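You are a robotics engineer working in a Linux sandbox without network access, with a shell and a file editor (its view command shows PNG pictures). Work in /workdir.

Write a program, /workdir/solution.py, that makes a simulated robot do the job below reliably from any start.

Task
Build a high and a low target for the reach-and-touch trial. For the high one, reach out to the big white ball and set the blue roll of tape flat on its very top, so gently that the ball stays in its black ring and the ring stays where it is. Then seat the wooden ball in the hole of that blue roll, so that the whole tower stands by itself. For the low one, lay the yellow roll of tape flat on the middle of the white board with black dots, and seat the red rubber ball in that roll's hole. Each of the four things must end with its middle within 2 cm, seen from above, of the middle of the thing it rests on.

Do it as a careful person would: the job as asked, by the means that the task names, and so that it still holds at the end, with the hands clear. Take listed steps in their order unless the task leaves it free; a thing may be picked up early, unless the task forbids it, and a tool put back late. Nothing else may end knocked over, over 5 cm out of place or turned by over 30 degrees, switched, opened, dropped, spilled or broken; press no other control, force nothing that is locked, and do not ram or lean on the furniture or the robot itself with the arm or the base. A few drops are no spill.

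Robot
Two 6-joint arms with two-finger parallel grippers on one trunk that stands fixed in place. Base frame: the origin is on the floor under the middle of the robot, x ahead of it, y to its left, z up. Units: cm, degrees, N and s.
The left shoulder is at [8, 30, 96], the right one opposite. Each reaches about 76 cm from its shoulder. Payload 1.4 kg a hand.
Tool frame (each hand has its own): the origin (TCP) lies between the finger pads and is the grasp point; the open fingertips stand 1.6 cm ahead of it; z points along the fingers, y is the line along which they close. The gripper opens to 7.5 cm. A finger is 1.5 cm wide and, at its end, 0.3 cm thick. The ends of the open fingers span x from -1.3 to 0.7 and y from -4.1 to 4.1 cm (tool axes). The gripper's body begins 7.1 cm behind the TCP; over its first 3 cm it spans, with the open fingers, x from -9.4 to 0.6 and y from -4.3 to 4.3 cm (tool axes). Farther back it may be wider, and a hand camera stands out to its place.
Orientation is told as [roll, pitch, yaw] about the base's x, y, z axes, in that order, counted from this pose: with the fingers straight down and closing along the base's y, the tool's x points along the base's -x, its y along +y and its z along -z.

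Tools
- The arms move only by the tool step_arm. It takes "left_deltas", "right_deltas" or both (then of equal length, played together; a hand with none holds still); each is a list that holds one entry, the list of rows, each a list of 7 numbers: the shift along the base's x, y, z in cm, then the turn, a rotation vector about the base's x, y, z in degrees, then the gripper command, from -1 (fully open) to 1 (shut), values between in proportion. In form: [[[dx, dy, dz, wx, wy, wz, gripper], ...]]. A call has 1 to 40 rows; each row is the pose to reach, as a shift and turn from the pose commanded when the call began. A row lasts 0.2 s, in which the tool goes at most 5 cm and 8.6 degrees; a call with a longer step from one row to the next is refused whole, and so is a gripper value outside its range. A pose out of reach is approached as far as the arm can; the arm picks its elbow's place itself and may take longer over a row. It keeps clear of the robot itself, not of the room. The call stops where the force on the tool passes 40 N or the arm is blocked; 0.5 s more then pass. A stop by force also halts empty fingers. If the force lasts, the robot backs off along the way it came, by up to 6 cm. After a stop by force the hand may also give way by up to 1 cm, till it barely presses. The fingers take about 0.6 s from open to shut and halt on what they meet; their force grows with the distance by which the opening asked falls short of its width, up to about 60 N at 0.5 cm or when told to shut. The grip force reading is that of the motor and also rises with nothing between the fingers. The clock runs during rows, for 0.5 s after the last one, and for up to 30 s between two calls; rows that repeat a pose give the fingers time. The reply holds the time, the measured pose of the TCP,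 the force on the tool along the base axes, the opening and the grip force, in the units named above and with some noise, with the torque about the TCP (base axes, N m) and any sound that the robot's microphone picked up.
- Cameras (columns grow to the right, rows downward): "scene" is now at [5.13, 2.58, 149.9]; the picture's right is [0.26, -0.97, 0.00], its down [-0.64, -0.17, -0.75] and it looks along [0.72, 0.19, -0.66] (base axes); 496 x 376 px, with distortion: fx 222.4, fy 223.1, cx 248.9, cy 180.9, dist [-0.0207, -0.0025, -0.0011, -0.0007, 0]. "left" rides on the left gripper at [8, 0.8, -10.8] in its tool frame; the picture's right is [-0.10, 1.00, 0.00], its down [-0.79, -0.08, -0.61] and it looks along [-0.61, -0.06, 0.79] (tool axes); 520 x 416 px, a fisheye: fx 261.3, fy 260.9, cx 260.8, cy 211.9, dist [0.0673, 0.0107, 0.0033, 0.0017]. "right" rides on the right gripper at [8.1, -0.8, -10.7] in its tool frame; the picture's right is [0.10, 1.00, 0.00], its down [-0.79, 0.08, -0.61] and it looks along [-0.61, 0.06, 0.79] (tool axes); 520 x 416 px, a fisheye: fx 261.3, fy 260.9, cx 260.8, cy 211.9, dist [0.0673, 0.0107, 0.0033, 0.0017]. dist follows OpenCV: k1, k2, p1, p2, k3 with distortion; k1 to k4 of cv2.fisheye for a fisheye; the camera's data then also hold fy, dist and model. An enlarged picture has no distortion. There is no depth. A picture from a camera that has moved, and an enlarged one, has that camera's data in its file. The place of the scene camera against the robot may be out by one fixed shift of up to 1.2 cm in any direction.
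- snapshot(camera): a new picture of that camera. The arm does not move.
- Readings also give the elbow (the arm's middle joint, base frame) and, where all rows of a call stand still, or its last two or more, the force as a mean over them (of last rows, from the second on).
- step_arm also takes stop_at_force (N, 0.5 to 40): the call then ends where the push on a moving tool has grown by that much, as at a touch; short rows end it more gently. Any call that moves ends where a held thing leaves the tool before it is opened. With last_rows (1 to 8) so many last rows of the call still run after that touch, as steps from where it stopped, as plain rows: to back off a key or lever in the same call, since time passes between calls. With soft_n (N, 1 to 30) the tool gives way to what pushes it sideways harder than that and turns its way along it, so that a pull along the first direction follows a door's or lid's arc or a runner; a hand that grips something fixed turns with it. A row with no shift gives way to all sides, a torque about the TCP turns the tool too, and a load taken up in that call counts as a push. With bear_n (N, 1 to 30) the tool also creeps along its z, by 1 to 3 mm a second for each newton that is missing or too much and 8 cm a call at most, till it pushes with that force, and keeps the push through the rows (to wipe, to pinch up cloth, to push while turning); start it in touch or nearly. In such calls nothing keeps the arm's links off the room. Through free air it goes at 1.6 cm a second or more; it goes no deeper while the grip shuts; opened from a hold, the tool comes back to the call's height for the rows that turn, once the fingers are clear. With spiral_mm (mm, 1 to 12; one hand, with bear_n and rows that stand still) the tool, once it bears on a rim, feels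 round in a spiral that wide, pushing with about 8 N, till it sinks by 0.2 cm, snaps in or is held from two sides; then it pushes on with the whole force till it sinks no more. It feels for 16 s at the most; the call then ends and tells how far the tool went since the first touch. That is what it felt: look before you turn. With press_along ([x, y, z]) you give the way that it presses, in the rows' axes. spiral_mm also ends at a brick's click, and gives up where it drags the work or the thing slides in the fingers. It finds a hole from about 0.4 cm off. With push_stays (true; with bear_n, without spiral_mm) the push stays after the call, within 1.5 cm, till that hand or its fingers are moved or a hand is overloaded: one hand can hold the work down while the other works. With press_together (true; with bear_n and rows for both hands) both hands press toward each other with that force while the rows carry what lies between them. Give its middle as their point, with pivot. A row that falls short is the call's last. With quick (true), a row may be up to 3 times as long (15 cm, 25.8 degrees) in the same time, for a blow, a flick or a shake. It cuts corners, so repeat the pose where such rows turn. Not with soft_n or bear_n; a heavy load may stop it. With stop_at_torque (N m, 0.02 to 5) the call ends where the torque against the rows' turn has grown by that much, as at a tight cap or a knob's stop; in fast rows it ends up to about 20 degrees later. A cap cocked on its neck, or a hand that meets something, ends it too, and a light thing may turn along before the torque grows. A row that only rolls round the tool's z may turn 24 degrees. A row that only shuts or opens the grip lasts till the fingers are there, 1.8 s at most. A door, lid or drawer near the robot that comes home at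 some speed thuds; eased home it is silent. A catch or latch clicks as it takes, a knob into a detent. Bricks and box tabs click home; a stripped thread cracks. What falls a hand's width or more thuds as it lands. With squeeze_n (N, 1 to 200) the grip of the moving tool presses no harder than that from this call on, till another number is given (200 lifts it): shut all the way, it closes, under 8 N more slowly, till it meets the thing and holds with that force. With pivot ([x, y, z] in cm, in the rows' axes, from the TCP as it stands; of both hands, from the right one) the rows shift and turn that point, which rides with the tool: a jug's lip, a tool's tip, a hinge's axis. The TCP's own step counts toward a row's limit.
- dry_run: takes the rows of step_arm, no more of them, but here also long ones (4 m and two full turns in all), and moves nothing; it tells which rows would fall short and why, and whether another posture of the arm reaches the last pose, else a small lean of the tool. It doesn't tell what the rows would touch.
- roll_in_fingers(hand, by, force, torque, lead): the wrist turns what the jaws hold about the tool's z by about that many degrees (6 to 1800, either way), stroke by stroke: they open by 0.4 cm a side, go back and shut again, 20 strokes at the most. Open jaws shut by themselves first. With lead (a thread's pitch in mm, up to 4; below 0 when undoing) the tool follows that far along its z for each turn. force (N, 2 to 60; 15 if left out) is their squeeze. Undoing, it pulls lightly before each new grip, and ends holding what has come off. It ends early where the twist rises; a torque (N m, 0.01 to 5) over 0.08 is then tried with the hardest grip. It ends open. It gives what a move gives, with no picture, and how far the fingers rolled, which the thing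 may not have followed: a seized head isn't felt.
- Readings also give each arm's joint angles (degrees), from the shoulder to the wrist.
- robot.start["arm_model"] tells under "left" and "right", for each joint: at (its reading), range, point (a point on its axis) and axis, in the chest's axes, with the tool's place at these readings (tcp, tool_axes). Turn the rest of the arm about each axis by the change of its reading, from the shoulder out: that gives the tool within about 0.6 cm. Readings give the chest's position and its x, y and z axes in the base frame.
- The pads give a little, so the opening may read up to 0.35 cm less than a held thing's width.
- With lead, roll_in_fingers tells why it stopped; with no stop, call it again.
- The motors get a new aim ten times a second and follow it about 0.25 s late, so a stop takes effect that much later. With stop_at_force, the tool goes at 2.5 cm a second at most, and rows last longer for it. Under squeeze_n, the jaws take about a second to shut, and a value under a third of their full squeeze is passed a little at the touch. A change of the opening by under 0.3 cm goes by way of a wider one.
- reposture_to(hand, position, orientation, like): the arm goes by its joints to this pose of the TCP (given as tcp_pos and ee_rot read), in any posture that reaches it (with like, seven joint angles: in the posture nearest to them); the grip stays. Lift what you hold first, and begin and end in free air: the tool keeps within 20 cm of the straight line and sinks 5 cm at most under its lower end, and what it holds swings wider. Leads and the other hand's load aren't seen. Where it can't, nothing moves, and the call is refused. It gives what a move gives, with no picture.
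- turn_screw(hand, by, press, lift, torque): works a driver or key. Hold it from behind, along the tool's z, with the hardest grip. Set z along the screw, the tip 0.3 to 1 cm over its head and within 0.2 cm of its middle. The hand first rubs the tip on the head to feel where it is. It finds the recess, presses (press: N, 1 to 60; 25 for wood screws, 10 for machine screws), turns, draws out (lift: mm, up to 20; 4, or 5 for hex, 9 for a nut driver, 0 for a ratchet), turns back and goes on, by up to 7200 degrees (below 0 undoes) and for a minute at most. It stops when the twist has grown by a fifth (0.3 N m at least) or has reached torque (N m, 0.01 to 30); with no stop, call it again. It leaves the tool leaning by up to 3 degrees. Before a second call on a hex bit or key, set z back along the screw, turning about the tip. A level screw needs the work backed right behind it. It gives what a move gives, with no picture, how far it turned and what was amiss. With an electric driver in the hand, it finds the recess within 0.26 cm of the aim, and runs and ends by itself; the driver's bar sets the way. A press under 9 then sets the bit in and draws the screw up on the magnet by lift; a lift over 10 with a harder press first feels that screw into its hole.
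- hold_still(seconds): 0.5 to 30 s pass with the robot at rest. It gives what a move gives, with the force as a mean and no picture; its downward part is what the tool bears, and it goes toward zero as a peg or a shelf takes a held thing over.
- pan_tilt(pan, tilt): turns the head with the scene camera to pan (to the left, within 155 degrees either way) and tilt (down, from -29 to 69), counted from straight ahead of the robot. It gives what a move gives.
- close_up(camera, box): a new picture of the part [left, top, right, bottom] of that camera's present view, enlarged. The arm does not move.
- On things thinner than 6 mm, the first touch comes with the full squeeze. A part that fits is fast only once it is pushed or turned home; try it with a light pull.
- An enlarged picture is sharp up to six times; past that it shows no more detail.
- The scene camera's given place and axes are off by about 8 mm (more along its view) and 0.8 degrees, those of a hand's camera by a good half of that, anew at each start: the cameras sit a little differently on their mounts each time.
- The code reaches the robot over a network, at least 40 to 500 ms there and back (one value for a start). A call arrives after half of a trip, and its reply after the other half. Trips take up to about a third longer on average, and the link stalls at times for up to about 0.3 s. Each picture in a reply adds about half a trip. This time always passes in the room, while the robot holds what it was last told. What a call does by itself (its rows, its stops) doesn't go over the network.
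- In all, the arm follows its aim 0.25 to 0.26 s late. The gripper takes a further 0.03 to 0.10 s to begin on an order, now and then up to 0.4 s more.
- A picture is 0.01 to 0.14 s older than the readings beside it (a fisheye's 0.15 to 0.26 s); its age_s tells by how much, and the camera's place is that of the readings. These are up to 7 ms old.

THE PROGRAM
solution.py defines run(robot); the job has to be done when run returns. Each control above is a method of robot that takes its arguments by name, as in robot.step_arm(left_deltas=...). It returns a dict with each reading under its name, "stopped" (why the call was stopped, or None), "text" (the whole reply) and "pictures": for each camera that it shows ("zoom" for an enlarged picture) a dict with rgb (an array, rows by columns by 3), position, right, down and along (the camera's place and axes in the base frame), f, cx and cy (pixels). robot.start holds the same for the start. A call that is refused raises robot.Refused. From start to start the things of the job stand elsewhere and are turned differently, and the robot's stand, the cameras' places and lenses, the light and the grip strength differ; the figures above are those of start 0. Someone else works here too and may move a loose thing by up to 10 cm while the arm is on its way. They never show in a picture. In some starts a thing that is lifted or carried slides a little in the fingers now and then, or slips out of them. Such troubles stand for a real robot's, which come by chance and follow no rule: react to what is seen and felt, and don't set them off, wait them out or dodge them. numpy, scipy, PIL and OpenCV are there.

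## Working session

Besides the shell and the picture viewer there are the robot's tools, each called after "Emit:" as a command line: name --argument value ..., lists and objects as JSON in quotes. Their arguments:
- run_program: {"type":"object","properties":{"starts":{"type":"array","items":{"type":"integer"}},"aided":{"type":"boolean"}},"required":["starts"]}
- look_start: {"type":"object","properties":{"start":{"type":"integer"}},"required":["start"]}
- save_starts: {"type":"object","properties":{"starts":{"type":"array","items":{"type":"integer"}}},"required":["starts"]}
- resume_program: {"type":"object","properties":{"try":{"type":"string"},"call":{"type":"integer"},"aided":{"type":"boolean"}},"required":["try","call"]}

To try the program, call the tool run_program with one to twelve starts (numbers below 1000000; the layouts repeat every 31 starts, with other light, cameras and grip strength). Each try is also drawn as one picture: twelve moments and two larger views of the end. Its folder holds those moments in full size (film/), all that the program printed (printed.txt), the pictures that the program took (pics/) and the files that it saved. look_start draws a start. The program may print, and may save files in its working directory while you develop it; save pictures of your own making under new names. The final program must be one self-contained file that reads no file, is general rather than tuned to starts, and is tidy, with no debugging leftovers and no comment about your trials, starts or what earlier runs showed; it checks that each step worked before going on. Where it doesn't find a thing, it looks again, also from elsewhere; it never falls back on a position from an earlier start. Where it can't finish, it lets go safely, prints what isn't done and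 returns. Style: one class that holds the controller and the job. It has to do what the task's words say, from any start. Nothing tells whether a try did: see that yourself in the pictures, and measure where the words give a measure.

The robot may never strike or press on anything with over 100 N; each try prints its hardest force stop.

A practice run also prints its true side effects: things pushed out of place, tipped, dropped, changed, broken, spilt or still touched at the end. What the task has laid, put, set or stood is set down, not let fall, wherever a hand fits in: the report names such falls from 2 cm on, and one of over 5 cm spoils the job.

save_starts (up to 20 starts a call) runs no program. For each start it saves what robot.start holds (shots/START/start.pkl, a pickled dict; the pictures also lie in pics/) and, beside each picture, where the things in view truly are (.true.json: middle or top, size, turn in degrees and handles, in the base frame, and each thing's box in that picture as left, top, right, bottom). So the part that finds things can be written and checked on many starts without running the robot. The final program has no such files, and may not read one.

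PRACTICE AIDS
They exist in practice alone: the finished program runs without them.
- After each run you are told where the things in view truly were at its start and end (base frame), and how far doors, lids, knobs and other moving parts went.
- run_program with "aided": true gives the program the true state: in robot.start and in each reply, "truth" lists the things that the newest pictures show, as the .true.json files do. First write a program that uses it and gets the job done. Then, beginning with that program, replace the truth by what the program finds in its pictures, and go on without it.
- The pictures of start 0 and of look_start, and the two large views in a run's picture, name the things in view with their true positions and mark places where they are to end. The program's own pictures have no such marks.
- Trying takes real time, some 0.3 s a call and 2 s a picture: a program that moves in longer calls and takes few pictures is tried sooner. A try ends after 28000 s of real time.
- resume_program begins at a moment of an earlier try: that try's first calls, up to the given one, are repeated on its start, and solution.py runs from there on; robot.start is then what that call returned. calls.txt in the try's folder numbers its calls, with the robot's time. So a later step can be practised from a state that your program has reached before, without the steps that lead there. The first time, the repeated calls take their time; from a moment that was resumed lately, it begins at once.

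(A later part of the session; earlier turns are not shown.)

```bash
cd /workdir && ls dev runs | head -80 && wc -l dev/prog.py && sed -n 1,400p dev/prog.py
```

```text
dev:
FR.pkl
OUT.pkl
OUT2.pkl
V.pkl
brief.sh
chk.py
chk2.py
chk3.py
chk4.py
e.py
ed.py
ev.py
fing.py
fing2.py
fr.py
fr2.py
fr3.py
fr4.py
fr5.py
gr.py
hsv.py
jq.py
kin.py
ld.py
loads.pkl
mk.sh
mkloads.py
mount.py
old
prog.py
seg.sh
sheet.py
t1.py
t2.out
t2.pkl
t2.py
t3.py
t4.pkl
t4.py
t5.py
t6.py
t7.py
t8.py
t9.py
tab.py
table.py
tail.py
vis.py
vision.py

runs:
003_start0
004_start0
005_start0
005_start4
005_start5
005_start6
006_start13
006_start27
006_start3
006_start4
006_start8
006_start9
007_start0
008_start0
008_start13
009_start13
009_start4
009_start7
009_start8
010_start1
010_start10
010_start11
010_start12
010_start13
010_start2
011_start107
011_start108
011_start109
1153 dev/prog.py
"""Builds the high and the low target of the reach-and-touch trial."""
from itertools import combinations, product
from types import SimpleNamespace

import cv2
import numpy as np
from scipy.ndimage import map_coordinates
from scipy.spatial.transform import Rotation

UP = np.array([0.0, 0.0, 1.0])

# Sizes of the things, cm.
RADIUS = {"white ball": 5.0, "wooden ball": 2.5, "red ball": 3.0, "blue roll": 3.1, "yellow roll": 3.1}
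ROLL_HALF, ROLL_CORE, ROLL_HOLE = 0.95, 2.03, 1.72
BOARD_HALF, DOT_PITCH = np.array([7.5, 5.5, 0.0]), 1.65
DOTS = np.array([[(i - 3.5) * DOT_PITCH, (j - 2) * DOT_PITCH - 0.5, 0.0] for i in range(8) for j in range(5)])

# Lowest hue, highest hue and least saturation of a thing in plain light, and in glare.
COLOURS = {
    "red ball": ((345, 375, 0.38), (340, 375, 0.2)),
    "wooden ball": ((18, 42, 0.27), (18, 43, 0.15)),
    "yellow roll": ((42, 66, 0.4), (40, 82, 0.18)),
    "blue roll": ((205, 238, 0.3), (195, 245, 0.16)),
}

# The mix of red, green and blue that peaks on a thing.
MIX = {"red ball": (1, -0.5, -0.5), "wooden ball": (1, 0, -1), "yellow roll": (0.5, 0.5, -1),
       "blue roll": (-0.8, -0.2, 1), "white ball": (0.34, 0.33, 0.33)}

# Outline of one open finger as the hand camera sees it, tool frame, with samples a segment.
FINGER = np.array([[-3.6, 3.75, -2.65], [-1.8, 3.75, 0.12], [-0.54, 3.75, 1.5], [0.48, 3.75, 1.51],
                   [0.66, 3.93, 1.34], [0.73, 4.39, -1.43], [0.7, 5.92, -5.06]])
FINGER_SAMPLES = (8, 6, 3, 2, 8, 10)
FINGER_ROOT = np.array([[-9.4, 3.75, -7.1], [0.65, 3.75, -7.1], [0.65, 6.7, -7.1]])


def unit(v):
    return v / (np.linalg.norm(v, axis=-1, keepdims=True) + 1e-12)


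def flat(v):
    """Length of a vector seen from above."""
    return float(np.hypot(v[0], v[1]))


def turn(rotvec):
    return Rotation.from_rotvec(rotvec, degrees=True).as_matrix()


def turn_of(matrix):
    return Rotation.from_matrix(matrix).as_rotvec(degrees=True)


def angle(a, b):
    return float(np.degrees(np.arccos(np.clip(unit(a) @ unit(b), -1, 1))))


def across(axis):
    """Two unit vectors square to the axis and to each other."""
    a = unit(np.cross(axis, np.eye(3)[np.argmin(np.abs(axis))]))
    return np.array([a, np.cross(unit(axis), a)])


def prepare(picture):
    """The picture with its axes as a matrix and its colour cast taken out."""
    rgb = picture["rgb"].astype(np.float32) + 1
    grey = rgb.mean(2)
    plain = (grey > 30) & (grey < 235) & (np.ptp(rgb, axis=2) < 0.3 * grey)
    if plain.sum() > 500:
        rgb /= np.median(rgb[plain] / grey[plain, None], axis=0)
    rgb = cv2.GaussianBlur(rgb, (0, 0), 0.9)
    axes = np.array([picture["right"], picture["down"], picture["along"]], float).T
    return dict(picture, img=rgb, hsv=cv2.cvtColor(rgb / 255, cv2.COLOR_RGB2HSV), axes=axes,
                steep=np.hypot(*np.gradient(rgb, axis=(0, 1))).max(2),
                position=np.array(picture["position"], float), hidden=np.zeros(grey.shape, np.float32))


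def project(pic, points):
    v = (points - pic["position"]) @ pic["axes"]
    k = pic.get("dist")
    if pic.get("model") == "fisheye":
        r = np.hypot(v[..., 0], v[..., 1]) + 1e-9
        a = np.arctan2(r, v[..., 2])
        s = a * np.polyval([*k[::-1], 1], a * a) / r
        x, y = v[..., 0] * s, v[..., 1] * s
    else:
        z = np.maximum(v[..., 2], 1e-3)
        x, y = v[..., 0] / z, v[..., 1] / z
        if k is not None:
            r = x * x + y * y
            s = 1 + r * (k[0] + r * (k[1] + r * k[4]))
            x, y = (x * s + 2 * k[2] * x * y + k[3] * (r + 2 * x * x),
                    y * s + 2 * k[3] * x * y + k[2] * (r + 2 * y * y))
    return np.stack([pic["cx"] + pic["f"] * x, pic["cy"] + pic.get("fy", pic["f"]) * y], -1)


def rays(pic, pixels):
    xy = (np.reshape(pixels, (-1, 2)) - [pic["cx"], pic["cy"]]) / [pic["f"], pic.get("fy", pic["f"])]
    k = pic.get("dist")
    if pic.get("model") == "fisheye":
        r = a = np.linalg.norm(xy, axis=1) + 1e-9
        for _ in range(12):
            a = r / np.polyval([*k[::-1], 1], a * a)
        v = np.c_[xy * (np.sin(a) / r)[:, None], np.cos(a)]
    else:
        if k is not None:
            xy = cv2.undistortPoints(xy[:, None], np.eye(3), np.asarray(k, float))[:, 0]
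        v = np.c_[xy, np.ones(len(xy))]
    return unit(v @ pic["axes"].T)


def on_level(pic, pixels, z):
    """Where the pixels' rays meet the level z."""
    d = rays(pic, pixels)
    return pic["position"] + d * ((z - pic["position"][2]) / np.minimum(d[:, 2:], -0.02))


def sample(image, pixels, outside=0.0):
    return map_coordinates(image, [pixels[..., 1], pixels[..., 0]], order=1, cval=outside)


def in_sight(pic, pixels, margin=3):
    h, w = pic["hidden"].shape
    inside = ((pixels >= margin) & (pixels <= [w - 1 - margin, h - 1 - margin])).all(-1)
    return inside & (sample(pic["hidden"], pixels, 1.0) < 0.5)


def fit_outline(pic, image, outline, x, spread, reaches, step=2.0, shaded=0.0):
    """Moves an outline onto the edges where the image falls off outward.

    outline(x0) gives a function from the parameters to points in space, and the way outward at
    each. spread is how far each parameter may be from 0. Returns the parameters and the shares
    of the outline that are in sight and that lie on an edge.
    """
    x = np.array(x, float)
    seen = hit = np.zeros(1)
    for reach in reaches:
        points, tangent, outward = outline(x)
        base = points(x)
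        at = project(pic, base)
        along = unit(project(pic, base + 0.01 * tangent) - at)
        normal = along[:, ::-1] * [1, -1]
        normal *= np.sign(((project(pic, base + 0.01 * outward) - at) * normal).sum(1))[:, None]
        t = np.arange(-reach - 1, reach + 1.01, 0.5)
        line = at[:, None] + t[:, None] * normal[:, None]
        values = sample(image, line)
        fall = (values[:, :-2] - values[:, 2:]) * in_sight(pic, line[:, 1:-1])
        i, k = np.arange(len(at)), (fall * (1 - 0.4 * (t[1:-1] / reach) ** 2))[:, 1:-1].argmax(1) + 1
        a, b, c = fall[i, k - 1], fall[i, k], fall[i, k + 1]
        offset = t[k + 1] + 0.5 * np.clip((a - c) / np.minimum(2 * (a - 2 * b + c), -1e-6), -1, 1)
        edge, seen = at + (offset[:, None] + shaded) * normal, in_sight(pic, at)
        trust = seen * (b > step) * np.clip(b / (3 * step), 0, 1)
        if np.count_nonzero(trust) < 8:
            return x, 0.0, 0.0
        scale = max(0.5, reach / 4)
        for _ in range(3):
            miss = [((project(pic, points(x + d)) - edge) * normal).sum(1)
                    for d in np.vstack([np.zeros(len(x)), 0.01 * np.eye(len(x))])]
            slope = (np.array(miss[1:]) - miss[0]) / 0.01
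            weight = trust / (1 + (miss[0] / (2 * scale)) ** 2) ** 2 / scale ** 2
            stiff = 1 / np.square(spread)
            x -= np.linalg.solve((slope * weight) @ slope.T + np.diag(stiff), (slope * weight) @ miss[0] + stiff * x)
        hit = (trust > 0) & (np.abs(miss[0]) < 1.0)
    return x, float(seen.mean()), float(hit.mean())


def masks(pic, name):
    hue, saturation, value = np.moveaxis(pic["hsv"], 2, 0)
    if name not in COLOURS:
        return [(saturation < 0.22) & (value > level) for level in (0.3, 0.42, 0.54, 0.68, 0.84)]
    return [((hue - low) % 360 < high - low) & (saturation > least) & (saturation * value > 0.07)
            for low, high, least in COLOURS[name]]


def blobs(mask, least_area):
    mask = cv2.morphologyEx(mask.astype(np.uint8), cv2.MORPH_CLOSE, np.ones((3, 3), np.uint8))
    found = cv2.findContours(mask, cv2.RETR_EXTERNAL, cv2.CHAIN_APPROX_NONE)[0]
    found = sorted((c for c in found if cv2.contourArea(c) > least_area), key=cv2.contourArea, reverse=True)
    return [c[:, 0].astype(float) for c in found[:12]]


def cone_through(pic, contour):
    """Way to the middle, and half angle, of the circle that most of the contour lies on."""
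    contour = contour[in_sight(pic, contour, 2)]
    if len(contour) < 12:
        return None
    d = rays(pic, contour)
    rng = np.random.default_rng(0)
    first, gap = rng.integers(len(d), size=300), rng.integers(max(3, len(d) // 30), max(5, len(d) // 3), size=300)
    a, b, c = (d[(first + i * gap) % len(d)] for i in range(3))
    way = unit(np.cross(b - a, c - a))
    way *= np.sign((way * a).sum(1))[:, None]
    half = np.arccos(np.clip((way * a).sum(1), -1, 1))
    near = np.abs(np.arccos(np.clip(way @ d.T, -1, 1)) - half[:, None]) * pic["f"] < 1.0
    best = np.argmax(near.sum(1) * (half < 0.7) / np.sqrt(half + 10 / pic["f"]))
    return (way[best], half[best]) if 3 < half[best] * pic["f"] and half[best] < 0.7 else None


def ring(axis, count):
    a = np.arange(count) * 2 * np.pi / count
    return np.c_[np.cos(a), np.sin(a)] @ across(axis)


def fit_ball(pic, name, guess):
    """Fits a ball's outline, from a guess of its middle."""
    radius, eye = RADIUS[name], pic["position"]

    def outline(x0):
        outward = ring(guess + x0 - eye, 90)

        def points(x):
            way = guess + x - eye
            sine = min(radius / np.linalg.norm(way), 0.95)
            out = unit(outward - np.outer(outward @ unit(way), unit(way)))
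            return guess + x + radius * (np.sqrt(1 - sine ** 2) * out - sine * unit(way))
        return points, np.cross(unit(guess + x0 - eye), outward), outward

    size = pic["f"] * radius / np.linalg.norm(guess - eye)
    x, seen, hit = fit_outline(pic, pic["img"] @ np.float32(MIX[name]), outline, np.zeros(3),
                               np.full(3, 20.0), (max(2, size // 10), 2.5, 2), shaded=0.2)
    body = np.vstack([guess + x + share * radius * ring(guess - eye, 12) for share in (0.4, 0.78)])
    return dict(centre=guess + x, axis=UP, seen=seen, hit=hit, body=body)


def fit_roll(pic, name, guess, axis, search=0.25, dark_underside=False):
    """Fits a roll's rims, core and sides, at first looking for each edge within search times its radius."""
    radius, eye, plane = RADIUS[name], pic["position"], across(axis)
    spokes = ring(axis, 64)

    def outline(x0):
        swing = turn(x0[3:] @ plane)
        view = (eye - guess - x0[:3]) @ swing
        level = view - axis * (view @ axis)
        near = spokes @ unit(level)
        parts = []
        for side in (1, -1):
            slant = (side * view @ axis - ROLL_HALF) / np.linalg.norm(view)
            if dark_underside and side < 0:
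                slant = 0
            # On a face seen at a grazing angle, the strip of tape behind the core is too thin to show.
            grazed = 0 < slant < 0.2
            e = spokes[((spokes @ view > radius) != (slant > 0)) & ~(grazed & (near < -0.7))]
            parts.append((radius * e + side * ROLL_HALF * axis, np.cross(axis, e), e + side * axis))
            if slant > 0:
                e = spokes[near > 0.55] if grazed else spokes[::2]
                parts.append((ROLL_CORE * e + side * ROLL_HALF * axis, np.cross(axis, e), grazed * side * axis - e))
        if np.linalg.norm(level) > max(radius * 1.1, 0.3 * np.linalg.norm(view)):
            for side in (1, -1):
                e = turn(side * axis * np.degrees(np.arccos(radius / np.linalg.norm(level)))) @ unit(level)
                parts.append((radius * e + np.outer(np.linspace(-0.7, 0.7, 6), axis),
                              np.tile(axis, (6, 1)), np.tile(e, (6, 1))))
        local, tangent, outward = (np.vstack(p) for p in zip(*parts))
        return (lambda x: guess + x[:3] + local @ turn(x[3:] @ plane).T), tangent @ swing.T, outward @ swing.T

    reach = search * pic["f"] * radius / np.linalg.norm(guess - eye)
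    x, seen, hit = fit_outline(pic, pic["img"] @ np.float32(MIX[name]), outline, np.zeros(5),
                               np.array([5, 5, 5, 10, 10]), (max(2, reach // 1), max(2, reach // 1.75), 4, 2.5, 2))
    centre, swing = guess + x[:3], turn(x[3:] @ plane)
    return dict(centre=centre, axis=swing @ axis, seen=seen, hit=hit, body=centre + 2.8 * spokes[::4] @ swing.T)


def sound(pic, name, fit):
    """Whether a fit lies mostly on edges and has the thing's colour within, which may be pale if the fit is close."""
    if fit["hit"] < max(0.2, 0.55 * fit["seen"]):
        return False
    body = project(pic, fit["body"])
    body = body[in_sight(pic, body)]
    shades = masks(pic, name)[:2 if fit["hit"] > max(0.4, 0.8 * fit["seen"]) else 1]
    return len(body) < 3 or any(sample(mask.astype(np.float32), body).mean() > 0.5 for mask in shades)


def find(pic, name, likely, known=None, axes=(UP,)):
    """The best fit of the named ball or roll whose middle passes likely(), or None. A roll is tried with each axis."""
    fits = []
    if known and "ball" in name:
        fits = [dict(fit_ball(pic, name, known["centre"]), favour=0.15)]
    elif known:
        from_below = (pic["position"] - known["centre"]) @ known["axis"] < -ROLL_HALF
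        fits = [dict(fit_roll(pic, name, known["centre"], known["axis"], *manner), favour=0.15)
                for manner in product((0.07, 0.25), {False, from_below})]
    for mask in masks(pic, name):
        for contour in blobs(mask, 0.8 * (pic["f"] * RADIUS[name] / 130) ** 2):
            if "ball" in name:
                cones = [cone_through(pic, contour)]
                if name not in COLOURS:
                    cones.append(cone_through(pic, contour[sample(pic["steep"], contour) > 6]))
                for way, half in filter(None, cones):
                    centre = pic["position"] + way * RADIUS[name] / np.sin(half)
                    if likely(centre, 2.5):
                        fits.append(fit_ball(pic, name, centre))
            else:
                d = rays(pic, cv2.convexHull(contour.astype(np.float32)))
                i, j = np.unravel_index(np.argmin(d @ d.T), (len(d), len(d)))
                way = rays(pic, cv2.minAreaRect(contour.astype(np.float32))[0])[0]
                centre = pic["position"] + way * 2.05 * RADIUS[name] / np.linalg.norm(d[i] - d[j])
                if likely(centre, 2.5):
                    usual, *others = (fit_roll(pic, name, centre, axis) for axis in axes)
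                    fits += [usual] + [fit for fit in others if fit["hit"] > 0.7]
    fits = [f for f in fits if sound(pic, name, f) and likely(f["centre"], 1.0)]
    return max(fits, key=lambda f: 1.5 * f["hit"] - 0.5 * f["seen"] + f.get("favour", 0), default=None)


def dark_dots(pic):
    """The white patch with the most dark spots in it, as a mask, and the middles of those spots."""
    grey = pic["img"].mean(2)
    light = cv2.dilate(grey, np.ones((25, 25), np.uint8))
    mask = ((grey > 0.72 * light) & (grey > 110) & (pic["hsv"][..., 1] < 0.25)).astype(np.uint8)
    contours, tree = cv2.findContours(mask, cv2.RETR_CCOMP, cv2.CHAIN_APPROX_NONE)
    groups = {}
    for contour, link in zip(contours, tree[0] if contours else []):
        m = cv2.moments(contour)
        if link[3] >= 0 and m["m00"] > 12:
            oval = 4 * np.pi * np.sqrt(max(m["mu20"] * m["mu02"] - m["mu11"] ** 2, 0)) / m["m00"]
            if m["m00"] > 0.96 * oval:
                groups.setdefault(link[3], []).append([m["m10"] / m["m00"], m["m01"] / m["m00"], m["m00"]])
    if not groups:
        return mask, []
    patch = max(groups, key=lambda index: len(groups[index]))
    dots = np.array(groups[patch])
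    size = dots[:, 2] / np.median(dots[:, 2])
    return cv2.fillPoly(np.zeros_like(grey), [contours[patch]], 1.0), dots[(size > 0.45) & (size < 3), :2]


def fit_lattice(pic, dots, slope):
    """Fits a square lattice, from a plane turned by slope: one dot's place, the axes and the dots' cells, or None."""
    spots = rays(pic, dots) @ slope
    spots /= np.maximum(-spots[:, 2:], 0.02)
    steps = spots[:, None] - spots[None]
    length = np.linalg.norm(steps, axis=2) + 1e3 * np.eye(len(dots))
    near = steps[length < 1.2 * np.median(np.sort(length, 1)[:, :2])]
    pitch = np.median(np.linalg.norm(near, axis=1))
    axes = turn(UP * np.degrees(np.angle(np.sum((near[:, 0] + 1j * near[:, 1]) ** 4))) / 4)
    cells = (steps @ axes)[..., :2] / pitch
    anchor = np.minimum(np.linalg.norm(cells - np.round(cells), axis=2), 0.3).sum(1).argmin()
    origin, axes = pic["position"] + slope @ spots[anchor] * DOT_PITCH / pitch, slope @ axes
    lattice = DOT_PITCH * np.mgrid[-7:8, -7:8, 0:1].reshape(3, -1).T
    d = rays(pic, dots) @ pic["axes"]
    for slack in (0.5, 0.4, 0.25, 0.12):
        model = (origin + lattice @ axes.T - pic["position"]) @ pic["axes"]
        miss = np.linalg.norm(np.cross(d[:, None], model[None]), axis=2)
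        good = miss.min(1) < slack
        pairs = lattice[miss.argmin(1)[good]]
        if good.sum() < 12 or np.ptp(pairs[:, :2], axis=0).min() < 1.5 * DOT_PITCH:
            return None
        spin, shift = cv2.solvePnPRefineLM(pairs, 300 * d[good, :2] / d[good, 2:], np.diag([300.0, 300, 1]), None,
                                           cv2.Rodrigues(pic["axes"].T @ axes)[0],
                                           ((origin - pic["position"]) @ pic["axes"])[:, None].copy())
        origin, axes = pic["position"] + pic["axes"] @ shift[:, 0], pic["axes"] @ cv2.Rodrigues(spin)[0]
    return (origin, axes, pairs) if good.mean() >= 0.8 and angle(axes[:, 2], UP) < 15 else None


def find_board(pic):
    """The board's middle, normal and long way: where it holds all dots and best fills the white patch. Or None."""
    patch, dots = dark_dots(pic)
    if len(dots) < 12:
        return None
    lattice = next(filter(None, (fit_lattice(pic, dots, turn(4 * way)) for way in (0 * UP, *ring(UP, 6)))), None)
    if lattice is None:
        return None
    origin, axes, found = lattice
    rim = ring(UP, 60)
    rim /= np.abs(rim).max(1, keepdims=True)
    places = []
    for quarter, dot in product(turn(np.outer(np.arange(4), 90 * UP)), DOTS):
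        local = found @ quarter + dot
        if (local > DOTS.min(0) - 0.1).all() and (local < DOTS.max(0) + 0.1).all():
            frame = axes @ quarter
            inner, outer = (sample(patch, project(pic, origin + (rim * (BOARD_HALF + grow) - dot) @ frame.T)).mean()
                            for grow in (-0.5, 0.7))
            places.append((inner - outer, dict(centre=origin - frame @ dot, axis=frame[:, 2], length=frame[:, 0])))
    score, board = max(places, key=lambda place: place[0], default=(0, None))
    rivals = [other for other, fit in places if flat(fit["centre"] - board["centre"]) > 0.1]
    return board if score > max([0.15, *rivals]) + 0.05 else None


def dotted_places(pic):
    """Pixels around which the picture is richest in small dark spots on white, the best first."""
    grey = pic["img"].min(2)
    size = 2 * int(pic["f"] / 100) + 1
    spots = np.minimum(*(cv2.morphologyEx(grey, cv2.MORPH_BLACKHAT, np.ones(shape, np.uint8))
                         for shape in ((1, size), (size, 1))))
    score = cv2.GaussianBlur(np.maximum(spots - 25, 0), (0, 0), 2 * size)
    for _ in range(3):
        peak = cv2.minMaxLoc(score)[3]
        cv2.circle(score, peak, 5 * size, 0, -1)
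        yield peak


def extent(name, fit, eye):
    """Points that span a thing, seen from the eye and from above."""
    centre, axis = fit["centre"], fit["axis"]
    if name == "board":
        corners = BOARD_HALF[:2] * [[1, 1], [1, -1], [-1, -1], [-1, 1]]
        return centre + corners @ [fit["length"], np.cross(axis, fit["length"])]
    if "ball" in name:
        return centre + RADIUS[name] * np.vstack([ring(centre - eye, 24), ring(UP, 24)])
    rim = centre + RADIUS[name] * ring(axis, 24)
    return np.vstack([rim + ROLL_HALF * axis, rim - ROLL_HALF * axis])
```

```bash
cd /workdir && sed -n 400,800p dev/prog.py
```

```text
def framed(pic, points):
    """Whether all the points lie within the picture."""
    pixels = project(pic, points)
    return bool(((pixels > 0) & (pixels < pic["hidden"].shape[::-1])).all())


def hide(pic, points):
    """Marks the part of the picture that the points span as covered."""
    hull = cv2.convexHull(np.round(project(pic, points)).astype(np.int32))
    cv2.fillConvexPoly(pic["hidden"], hull, 1.0)
    cv2.polylines(pic["hidden"], [hull], True, 1.0, 5)


def finger_edges(opening=7.5):
    """Points, tangents and outward ways of both fingers' outlines in the tool frame."""
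    points = np.vstack([a + np.outer((np.arange(n) + 0.5) / n, b - a)
                        for a, b, n in zip(FINGER, FINGER[1:], FINGER_SAMPLES)]) - [0, (7.5 - opening) / 2, 0]
    tangent = np.repeat(unit(np.diff(FINGER, axis=0)), FINGER_SAMPLES, axis=0)
    outward = np.cross(tangent, [-0.5, 0.25, 0.8])
    return [np.vstack([v, v * [1, -1, 1]]) for v in (points, tangent, outward)]


def fit_mount(pic):
    """Place and axes of a hand camera in the tool frame, from the outline of the open fingers."""
    points, tangent, outward = finger_edges()
    eye, axes, dark = pic["position"], pic["axes"], -pic["img"].mean(2)
    normal = unit(project(pic, points + 0.01 * outward) - project(pic, points))
    side = np.arange(-1.2, 1.21, 0.1)
    shifts = np.stack(np.meshgrid(side, side, np.arange(-2.1, 2.11, 0.3)), -1).reshape(-1, 3)
    u, v = np.moveaxis(np.round(project(pic, points - (shifts @ axes.T)[:, None])).astype(int), 2, 0)
    down, right = np.gradient(-dark)
    score = np.clip(right[v, u] * normal[:, 0] + down[v, u] * normal[:, 1], -1, 4).mean(1)

    def moved(x):
        return eye + (points - eye - axes @ x[:3]) @ axes @ turn(x[3:]) @ axes.T

    x, _, hit = fit_outline(pic, dark, lambda x0: (moved, tangent, outward), [*shifts[score.argmax()], 0, 0, 0],
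                            np.array([0.4, 0.4, 0.8, 0.3, 0.3, 0.3]), (3, 2, 2), step=1.5)
    return dict(position=eye + axes @ x[:3], axes=axes @ turn(x[3:])), hit


# The plan of the table: cells of CELL cm, the first of them at CORNER.
CELL, CORNER, CELLS = 0.25, np.array([15.0, -60.0]), (360, 460)
APPARATUS_HEIGHT, SHADOW = 6.5, 1.25


def cell_of(points):
    """Column and row of the plan under the points."""
    return np.clip((points[..., :2] - CORNER) / CELL, 0, np.subtract(CELLS, 1))[..., ::-1]


def disc(radius):
    return cv2.getStructuringElement(cv2.MORPH_ELLIPSE, (2 * int(radius / CELL) + 1,) * 2)


def near_edges(ground, grey, inner):
    """Outward normals and offsets of the long straight edges that lie between the robot and all inner points."""
    fall = -np.dstack(np.gradient(cv2.GaussianBlur(np.log(grey + 10), (0, 0), 1.2))) / CELL
    steep = np.linalg.norm(fall, axis=2)
    ahead = CELL * unit(fall)
    crest = (steep >= sample(steep, cell_of(ground + ahead))) & (steep >= sample(steep, cell_of(ground - ahead)))
    crest &= (steep > 0.04) & (cv2.erode(grey, disc(2)) > 0) & (ground[..., 0] < inner[:, 0].max())
    points, ways = ground[crest], unit(fall[crest])
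    while True:
        runs = []
        for heading in np.radians(np.arange(110, 250.1, 0.5)):
            normal = np.array([np.cos(heading), np.sin(heading)])
            along = np.sort(points[np.abs(ways @ normal) > 0.96] @ normal)
            offsets = (inner @ normal).max() + np.arange(0.5, 40, 0.1)
            count = np.searchsorted(along, offsets + CELL) - np.searchsorted(along, offsets - CELL)
            runs.append((CELL * count.max(), normal, offsets[count.argmax()]))
        length, normal, offset = max(runs, key=lambda run: run[0])
        if length < 22:
            return
        yield normal, offset
        within = points @ normal < offset - 1
        points, ways = points[within], ways[within]


def table_plan(pic, level, things):
    """Maps of the distance inward from the table's near edges, and from the apparatus that stands on it."""
    ground = np.dstack([np.moveaxis(np.indices(CELLS), 0, 2) * CELL + CORNER, np.full(CELLS, level)])
    grey = sample(pic["img"].mean(2), project(pic, ground))
    inward = np.full(CELLS, 50.0)
    for normal, offset in near_edges(ground[..., :2], grey, np.array([fit["centre"][:2] for fit in things.values()])):
        inward = np.minimum(inward, offset - ground[..., :2] @ normal)
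    covered = np.zeros(CELLS, np.uint8)
    for name, fit in things.items():
        points = extent(name, fit, pic["position"])
        spots = np.vstack([points, on_level(pic, project(pic, points), level)])
        cv2.fillConvexPoly(covered, cv2.convexHull(cell_of(spots).astype(np.int32)), 1)
    shade = cv2.GaussianBlur(np.log(cv2.morphologyEx(grey, cv2.MORPH_OPEN, disc(0.75)) + 10), (0, 0), 1.2)
    even = (np.hypot(*np.gradient(shade)) < 0.08 * CELL) & (grey > 0) & (inward > 0)
    even = cv2.morphologyEx(even.astype(np.uint8), cv2.MORPH_OPEN, disc(0.75))
    count, labels = cv2.connectedComponents(even & (1 - covered), connectivity=4)
    around = (cv2.dilate(covered, disc(3)) > covered) & (labels > 0)
    free = covered | (inward < 0)
    for label in np.flatnonzero(np.bincount(labels[around], minlength=count) * CELL ** 2 > 12):
        if abs(np.median(shade[around & (labels == label)]) - np.median(shade[around])) < 0.15:
            free[labels == label] = 1
    fixed = cv2.morphologyEx(1 - cv2.dilate(free, disc(0.5)), cv2.MORPH_OPEN, np.ones_like(disc(4)))
    return inward, CELL * cv2.distanceTransform(1 - cv2.erode(fixed, disc(SHADOW)), cv2.DIST_L2, 5)


# The arm: its links in cm, the wrist's middle in the tool frame, and for each joint (swing, shoulder,
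# elbow's bend, wrist's pitch, yaw and roll) the range used and the lag that friction causes, in degrees.
CRANK, UPPER, FORE, NECK, KINK = 2.0, 26.4, 25.22, 7.4, 13.76
WRIST = np.array([-4.3, 0.0, -16.67])
DOWN = np.diag([-1.0, 1.0, -1.0])
LOW, HIGH = np.array([-100, -80, 18, -86, -80, -114]), np.array([100, 112, 155, 86, 80, 114])
DRAG = np.array([0.15, 0.7, 0.4, 0.3, 0.2, 0.2])

# Spheres (middle in the tool frame, radius) that fill the open fingers, and the rest of the hand.
FINGER_SPHERES = np.array([[x, side * y, z, r] for side in (1, -1) for x, y, z, r in (
    (0, 3.8, 1.1, 0.4), (0.3, 3.9, -0.3, 0.45), (-1.4, 3.9, -0.2, 0.45), (0.2, 4.1, -1.8, 0.55),
    (-2.8, 4.2, -2.4, 0.6), (0, 4.6, -3.5, 0.8), (-4.5, 4.6, -4, 0.9), (-0.2, 5.2, -5.2, 1), (-0.6, 5.5, -7.5, 1.3))])
BODY_SPHERES = np.array([[x, side * y, z, r] for side in (1, -1) for x, y, z, r in (
    (-3.5, 5.2, -5.5, 1), (-6.5, 5.2, -5.6, 1), (-4.3, 5.5, -7.5, 1.3), (-8.2, 5.5, -7.5, 1.3), (-1.3, 2.2, -9, 2),
    (-7.4, 2.2, -9, 2), (-4.3, 1, -13, 3.2), (-4.3, 1, -18, 3.5), (2.5, 0.5, -12, 1.4), (5.5, 0.5, -12, 1.4),
    (8.5, 0.8, -11.4, 2))])
FINGERTIP, BALL_IN_HAND = np.array([0.6, 0.0, 1.5]), np.array([-0.1, 0.0, 0.3])

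# The job in its order: what rests on what, how far above it, and how far aside at most. The blue roll gets
# little slack because it tilts as it leaves the top of the white ball.
RESTS_ON = {"blue roll": "white ball", "wooden ball": "blue roll", "yellow roll": "board", "red ball": "yellow roll"}
RISE = {"blue roll": 5.65, "wooden ball": 2.76, "yellow roll": 0.95, "red ball": 3.41}
SEAT_SLACK = {"blue roll": 0.42, "wooden ball": 1.6, "yellow roll": 1.5, "red ball": 1.6}
ABOVE_TABLE = {"wooden ball": 2.5, "red ball": 3.0, "blue roll": 0.95, "yellow roll": 0.95, "white ball": 5.2,
               "board": 0.6}
BENCH = np.array([55.0, 0.0, 0.0])
ON_EDGE = ring(UP, 12)[:6]
HEAD_VIEWS = ((-3, 52), (18, 48), (-24, 48), (0, 64))
SQUEEZE = 22

# Variances of a hand's turn (degrees) and place (cm) against the map before its camera has seen anything.
FIRST_DOUBT = np.diag([25.0] * 3 + [4.0] * 3)

# Stages of a descent: the height above its end, and the slack there sideways and in height.
PICK_STAGES = ((2.8, (0.35, 0.8)), (0, (0.3, 0.25)))
PLACE_STAGES = ((2.8, (0.5, 0.8)), (1.3, (0.15, 0.7)), (0.14, (0.27, 0.27)))


def hand_axes(yaw, tilt):
    """The tool's axes with the fingers raised by tilt from straight down, toward the heading yaw."""
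    return turn(np.multiply(UP, yaw)) @ turn([0, -tilt, 0]) @ DOWN


TILTS = np.arange(0, 86, 5)
GRIPS = np.array([[hand_axes(yaw, tilt) for tilt in TILTS] for yaw in np.arange(-112.5, 113, 7.5)])


def joints_for(tcp, axes):
    """Joint angles for poses of the tool, counted from the arm's foot."""
    wrist = np.reshape(tcp + axes @ WRIST, (-1, 3))
    swing = np.degrees(np.arctan2(wrist[:, 1], wrist[:, 0]))
    pitch, yaw, roll = Rotation.from_matrix(
        turn(np.outer(-swing, UP)) @ axes.reshape(-1, 3, 3) @ DOWN).as_euler("YXZ").T
    out, up = np.hypot(wrist[:, 0], wrist[:, 1]) - CRANK + NECK * np.sin(pitch), wrist[:, 2] + NECK * np.cos(pitch)
    bend = np.arccos(np.clip((out ** 2 + up ** 2 - UPPER ** 2 - FORE ** 2) / (2 * UPPER * FORE), -1, 1))
    shoulder = np.arctan2(out, up) - np.arctan2(FORE * np.sin(bend), UPPER + FORE * np.cos(bend))
    rest = np.degrees([shoulder, bend, pitch + np.radians(180 - KINK) - shoulder - bend, yaw, roll])
    return np.c_[swing, rest.T].reshape(*np.shape(tcp)[:-1], 6)


def poses_at(joints):
    """Places and axes of the tool for rows of joint angles."""
    swing, shoulder, bend, pitch, yaw, roll = np.radians(joints).T
    fore = shoulder + bend
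    pitch = pitch + fore - np.radians(180 - KINK)
    out = CRANK + UPPER * np.sin(shoulder) + FORE * np.sin(fore) - NECK * np.sin(pitch)
    up = UPPER * np.cos(shoulder) + FORE * np.cos(fore) - NECK * np.cos(pitch)
    wrist = Rotation.from_euler("YXZ", np.c_[pitch, yaw, roll]).as_matrix()
    axes = turn(np.outer(np.degrees(swing), UP)) @ wrist @ DOWN
    return np.c_[out * np.cos(swing), out * np.sin(swing), up] - axes @ WRIST, axes


def short_steps(path):
    """The rows of joint angles after the first, with more put in wherever the tool would step too far."""
    tcp, axes = poses_at(path)
    shifts, turns = np.diff(tcp, axis=0), turn_of(axes[1:] @ np.swapaxes(axes[:-1], 1, 2))
    counts = np.maximum(np.linalg.norm(shifts, axis=1) / 3.4, np.linalg.norm(turns, axis=1) / 6).astype(int)
    return np.vstack([np.linspace(a, b, count + 2)[1:] for a, b, count in zip(path, path[1:], counts)])


def grip_point(name, centre, axes):
    """Where the TCP is when it grips the thing: a ball at its middle, a roll with the tips just above its foot."""
    if "ball" in name:
        return centre - axes @ BALL_IN_HAND
    return centre - 0.5 * np.cross(axes[..., 1], UP) + UP * (0.4 - ROLL_HALF - axes @ FINGERTIP)


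def misfit(off, slack):
    """An offset as a share of the slack, sideways or in height, whichever is more."""
    return max(flat(off) / slack[0], abs(off[2]) / slack[1])


def way_in(point, axes):
    """The TCP's stations toward a point: where it looks from, where it hovers, and the point."""
    back = np.clip(-9 * axes[..., 2, :1] - 3.3, 1.2, 5)
    return point + 6 * UP - back * np.cross(axes[..., 1], UP), point + 2.8 * UP, point


def lean_of(axis):
    """Degrees by which a roll with this axis is off lying flat."""
    return np.degrees(np.arccos(np.minimum(np.abs(axis[..., 2]), 1)))


class TargetBuilder:
    """Stacks the rolls and balls. All places are kept in the frame of the head camera's map of the table."""

    def __init__(self, robot):
        self.robot, self.reading = robot, robot.start
        self.things, self.fallen, self.failed_poses = {}, set(), []
        self.head_skew, self.level = np.eye(3), None
        self.inward = self.from_apparatus = None
        self.arms = [self.new_arm(side) for side in ("left", "right")]

    def new_arm(self, side):
        """An arm's state. skew and shift take its readings into the map; load is what it holds, in the tool frame."""
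        points = self.robot.start["arm_model"][side]["point"]
        arm = SimpleNamespace(side=side, foot=np.add(self.reading["chest position"], [*points[0][:2], points[1][2]]),
                              skew=np.eye(3), shift=np.zeros(3), doubt=FIRST_DOUBT, play=np.zeros(6),
                              grip=-1.0, held=None, load=None, mount_hit=0.6)
        arm.aim = self.joints(arm)
        tcp, axes = self.pose(arm)
        pic = prepare(self.robot.start["pictures"][side])
        arm.mount = arm.given_mount = dict(position=(pic["position"] - tcp) @ axes, axes=axes.T @ pic["axes"])
        return arm

    # Moving

    def pose(self, arm):
        axes = Rotation.from_euler("xyz", self.reading[arm.side + "_ee_rot"], degrees=True).as_matrix() @ DOWN
        return self.reading[arm.side + "_tcp_pos"] + arm.shift, axes @ arm.skew

    def joints(self, arm, *pose):
        tcp, axes = pose or self.pose(arm)
        return joints_for(tcp - arm.shift - arm.foot, axes @ arm.skew.T)

    def opening(self, arm):
        return self.reading[arm.side + "_grip_width"]

    def send(self, arm, aims, grips, **options):
        """Plays rows of joint aims and gripper commands, and raises if the arm was stopped or has lost its load."""
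        tcp, axes = poses_at([arm.aim, *aims])
        rows = np.c_[tcp[1:] - tcp[0], turn_of(axes[1:] @ axes[0].T), np.broadcast_to(grips, len(aims))]
        try:
            self.reading = self.robot.step_arm(**{arm.side + "_deltas": [rows.tolist()]}, **options)
        except self.robot.Refused as refusal:
            raise RuntimeError(f"a move was refused: {refusal}") from refusal
        arm.aim, stopped = aims[-1], self.reading["stopped"]
        if stopped or "out of reach" in self.reading["text"]:
            arm.aim, arm.play = self.joints(arm), np.zeros(6)
        if arm.held and self.opening(arm) < 2 * RADIUS[arm.held] - 1.5:
            name, arm.held = arm.held, None
            self.fallen.add(name)
            raise RuntimeError(f"the {name} slipped out of the fingers")
        if stopped:
            raise RuntimeError(f"the {arm.side} arm was stopped: {stopped}")

    def drive(self, arm, path, **options):
        """Follows rows of joint angles, aiming each joint ahead by what its friction holds it back."""
        last = self.joints(arm)
        sag = np.clip(arm.aim - last - arm.play * DRAG, -1.2, 1.2)
        stride = min(1, 0.08 + np.abs(path[-1] - last).max() / 45)
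        arm.doubt = arm.doubt + stride ** 2 * np.eye(6)
        aims = []
        for joints in [*short_steps([last, *path]), path[-1], path[-1]]:
            arm.play, last = np.clip(arm.play + (joints - last) / 0.1, -1, 1), joints
            aims.append(joints + sag + arm.play * DRAG)
        for i in range(0, len(aims), 40):
            self.send(arm, aims[i:i + 40], arm.grip, **options)

    def line(self, arm, poses, pace):
        """Rows of joint angles from here through the poses, easing in and out, at most pace cm a row."""
        rows = []
        for (p0, r0), (p1, r1) in zip([self.pose(arm), *poses], poses):
            twist = turn_of(r1 @ r0.T)
            count = int(1.6 * max(np.linalg.norm(p1 - p0), np.linalg.norm(twist) / 2) / pace) + 1
            share = (1 - np.cos(np.linspace(0, np.pi, count + 1)[1:, None])) / 2
            rows.append(self.joints(arm, p0 + share * (p1 - p0), turn(share * twist) @ r0))
        return np.clip(np.vstack(rows), LOW, HIGH)

    def reach(self, arm, tcp, axes):
        """Goes slowly and straight to a near pose."""
        self.drive(arm, self.line(arm, [(tcp, axes)], 0.6))

    def travel(self, arm, tcp, axes):
        """Goes to a far pose by the lowest way that leaves room around the hand."""
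        start, start_axes = self.pose(arm)
        ways = [[(tcp, axes)]]
        for height in np.arange(min(start[2], tcp[2]) + 2, self.level + 26, 2):
            first, second = (np.array([*p[:2], max(p[2], height)]) for p in (start, tcp))
            ways.append([(first, start_axes), (second, axes), (tcp, axes)])
        paths = [self.line(arm, way, 1.4 if arm.held else 2.8) for way in ways]

        def cost(path):
            places, turns = poses_at(path)
            room = self.room(places + arm.foot + arm.shift, turns @ arm.skew, {arm.held}, RADIUS.get(arm.held, 0))
            return len(path) + 5 * np.sum(np.maximum(3 - room, 0) ** 2)

        self.drive(arm, min(paths, key=cost))

    def rise(self, arm, height):
        tcp, axes = self.pose(arm)
        self.drive(arm, self.line(arm, [(tcp + height * UP, axes)], 1.2))

    def resting_pose(self, arm):
        """Beside the work, out of the head camera's way, with the hand's camera toward the table."""
        outward = np.sign(arm.foot[1])
        return arm.foot + arm.shift + [29, 14 * outward, 7], hand_axes(-35 * outward, 45) @ arm.skew

    def set_grip(self, arm, values, **options):
        """Moves the fingers. The lead against friction is taken back first, or the hand would creep on meanwhile."""
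        aim, grips = arm.aim - arm.play * DRAG, [arm.grip, *values]
        arm.play, arm.grip = np.zeros(6), values[-1]
        self.send(arm, [aim] * len(grips), grips, **options)

    def release(self, arm):
        arm.held = None
        self.set_grip(arm, [*np.linspace(max(-1, 0.9 - self.opening(arm) / 3.75), -1, 3), -1.0])

    # Seeing

    def spot(self, pic, name, known, within=np.inf, doubt=0.02):
        """Finds a thing on the table, near where it is known to be, and marks it as covering what is behind."""
        def likely(centre, slack):
            error = slack ** 2 * (1 + doubt * np.linalg.norm(centre - pic["position"]))
            raised = centre[2] - self.level - ABOVE_TABLE[name]
            return (-error < raised < 12 * (name in RESTS_ON) + error and flat(centre - BENCH) < 45 + error
                    and (known is None or np.linalg.norm(centre - known["centre"]) < within + error))

        if name == "board":
            return find_board(pic)
        fit = find(pic, name, likely, known, [UP, *ON_EDGE])
        if fit:
            hide(pic, extent(name, fit, pic["position"]))
        return fit

    def head_picture(self, whole=None, middle=None, share=None):
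        """The head camera's picture, or that share of the whole one around a pixel, enlarged."""
        if whole is None:
            pic = prepare(self.robot.snapshot(camera="scene")["pictures"]["scene"])
        else:
            size = np.array(whole["hidden"].shape[::-1])
            corner = np.clip(middle - share * size / 2, 0, (1 - share) * size)
            box = [int(round(v)) for v in (*corner, *(corner + share * size))]
            pic = prepare(self.robot.close_up(camera="scene", box=box)["pictures"]["zoom"])
        head = (whole or pic)["axes"]
        return dict(pic, axes=head @ self.head_skew @ head.T @ pic["axes"])

    def head_views(self):
        """For one turn of the head after another: the whole picture, and its middle enlarged."""
        for pan, tilt in HEAD_VIEWS:
            self.reading = self.robot.pan_tilt(pan=pan, tilt=tilt)
            whole = self.head_picture()
            yield whole, self.head_picture(whole, np.array([whole["cx"], whole["cy"]]), 0.62)

    def find_level(self):
        """Takes the table's height and the way up from the board."""
        for whole, wide in self.head_views():
            for lead in self.leads(wide, "board", None):
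                pic = self.head_picture(whole, project(whole, lead), 1 / 6)
                board = find_board(pic)
                if board and not framed(pic, extent("board", board, pic["position"])):
                    board = find_board(self.head_picture(whole, project(whole, board["centre"]), 1 / 6))
                if board:
                    levelling = turn(np.degrees(np.cross(board["axis"], UP)))
                    centre = whole["position"] + levelling @ (board["centre"] - whole["position"])
                    self.head_skew = whole["axes"].T @ levelling @ whole["axes"]
                    self.level = centre[2] - ABOVE_TABLE["board"]
                    return
        raise RuntimeError("the board is nowhere to be seen")

    def leads(self, wide, name, known):
        """Points at which a closer look may show the thing."""
        if known:
            yield known["centre"]
        if name == "board":
            yield from wide["position"] + rays(wide, list(dotted_places(wide)))
        else:
            fit = self.spot(wide, name, None)
            if fit:
                yield fit["centre"]

    def settle(self, pic):
        """Slides each thing along the line of sight onto what it stands on, if it is about at that height."""
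        for name in (name for name in reversed(ABOVE_TABLE) if name in self.things):
            fit = self.things[name]
            pixel = project(pic, fit["centre"])
            if RESTS_ON.get(name) in self.things:
                seated = on_level(pic, pixel, self.seat(name)[2])[0]
                if flat(seated - self.seat(name)) < 2 and abs(seated - fit["centre"])[2] < 2.2:
                    fit["centre"] = seated
                    continue
            lying = on_level(pic, pixel, self.level + ABOVE_TABLE[name])[0]
            if -2 < (fit["centre"] - lying)[2] < (0.4 if name in RESTS_ON else 2):
                fit["centre"] = lying

    def survey(self):
```

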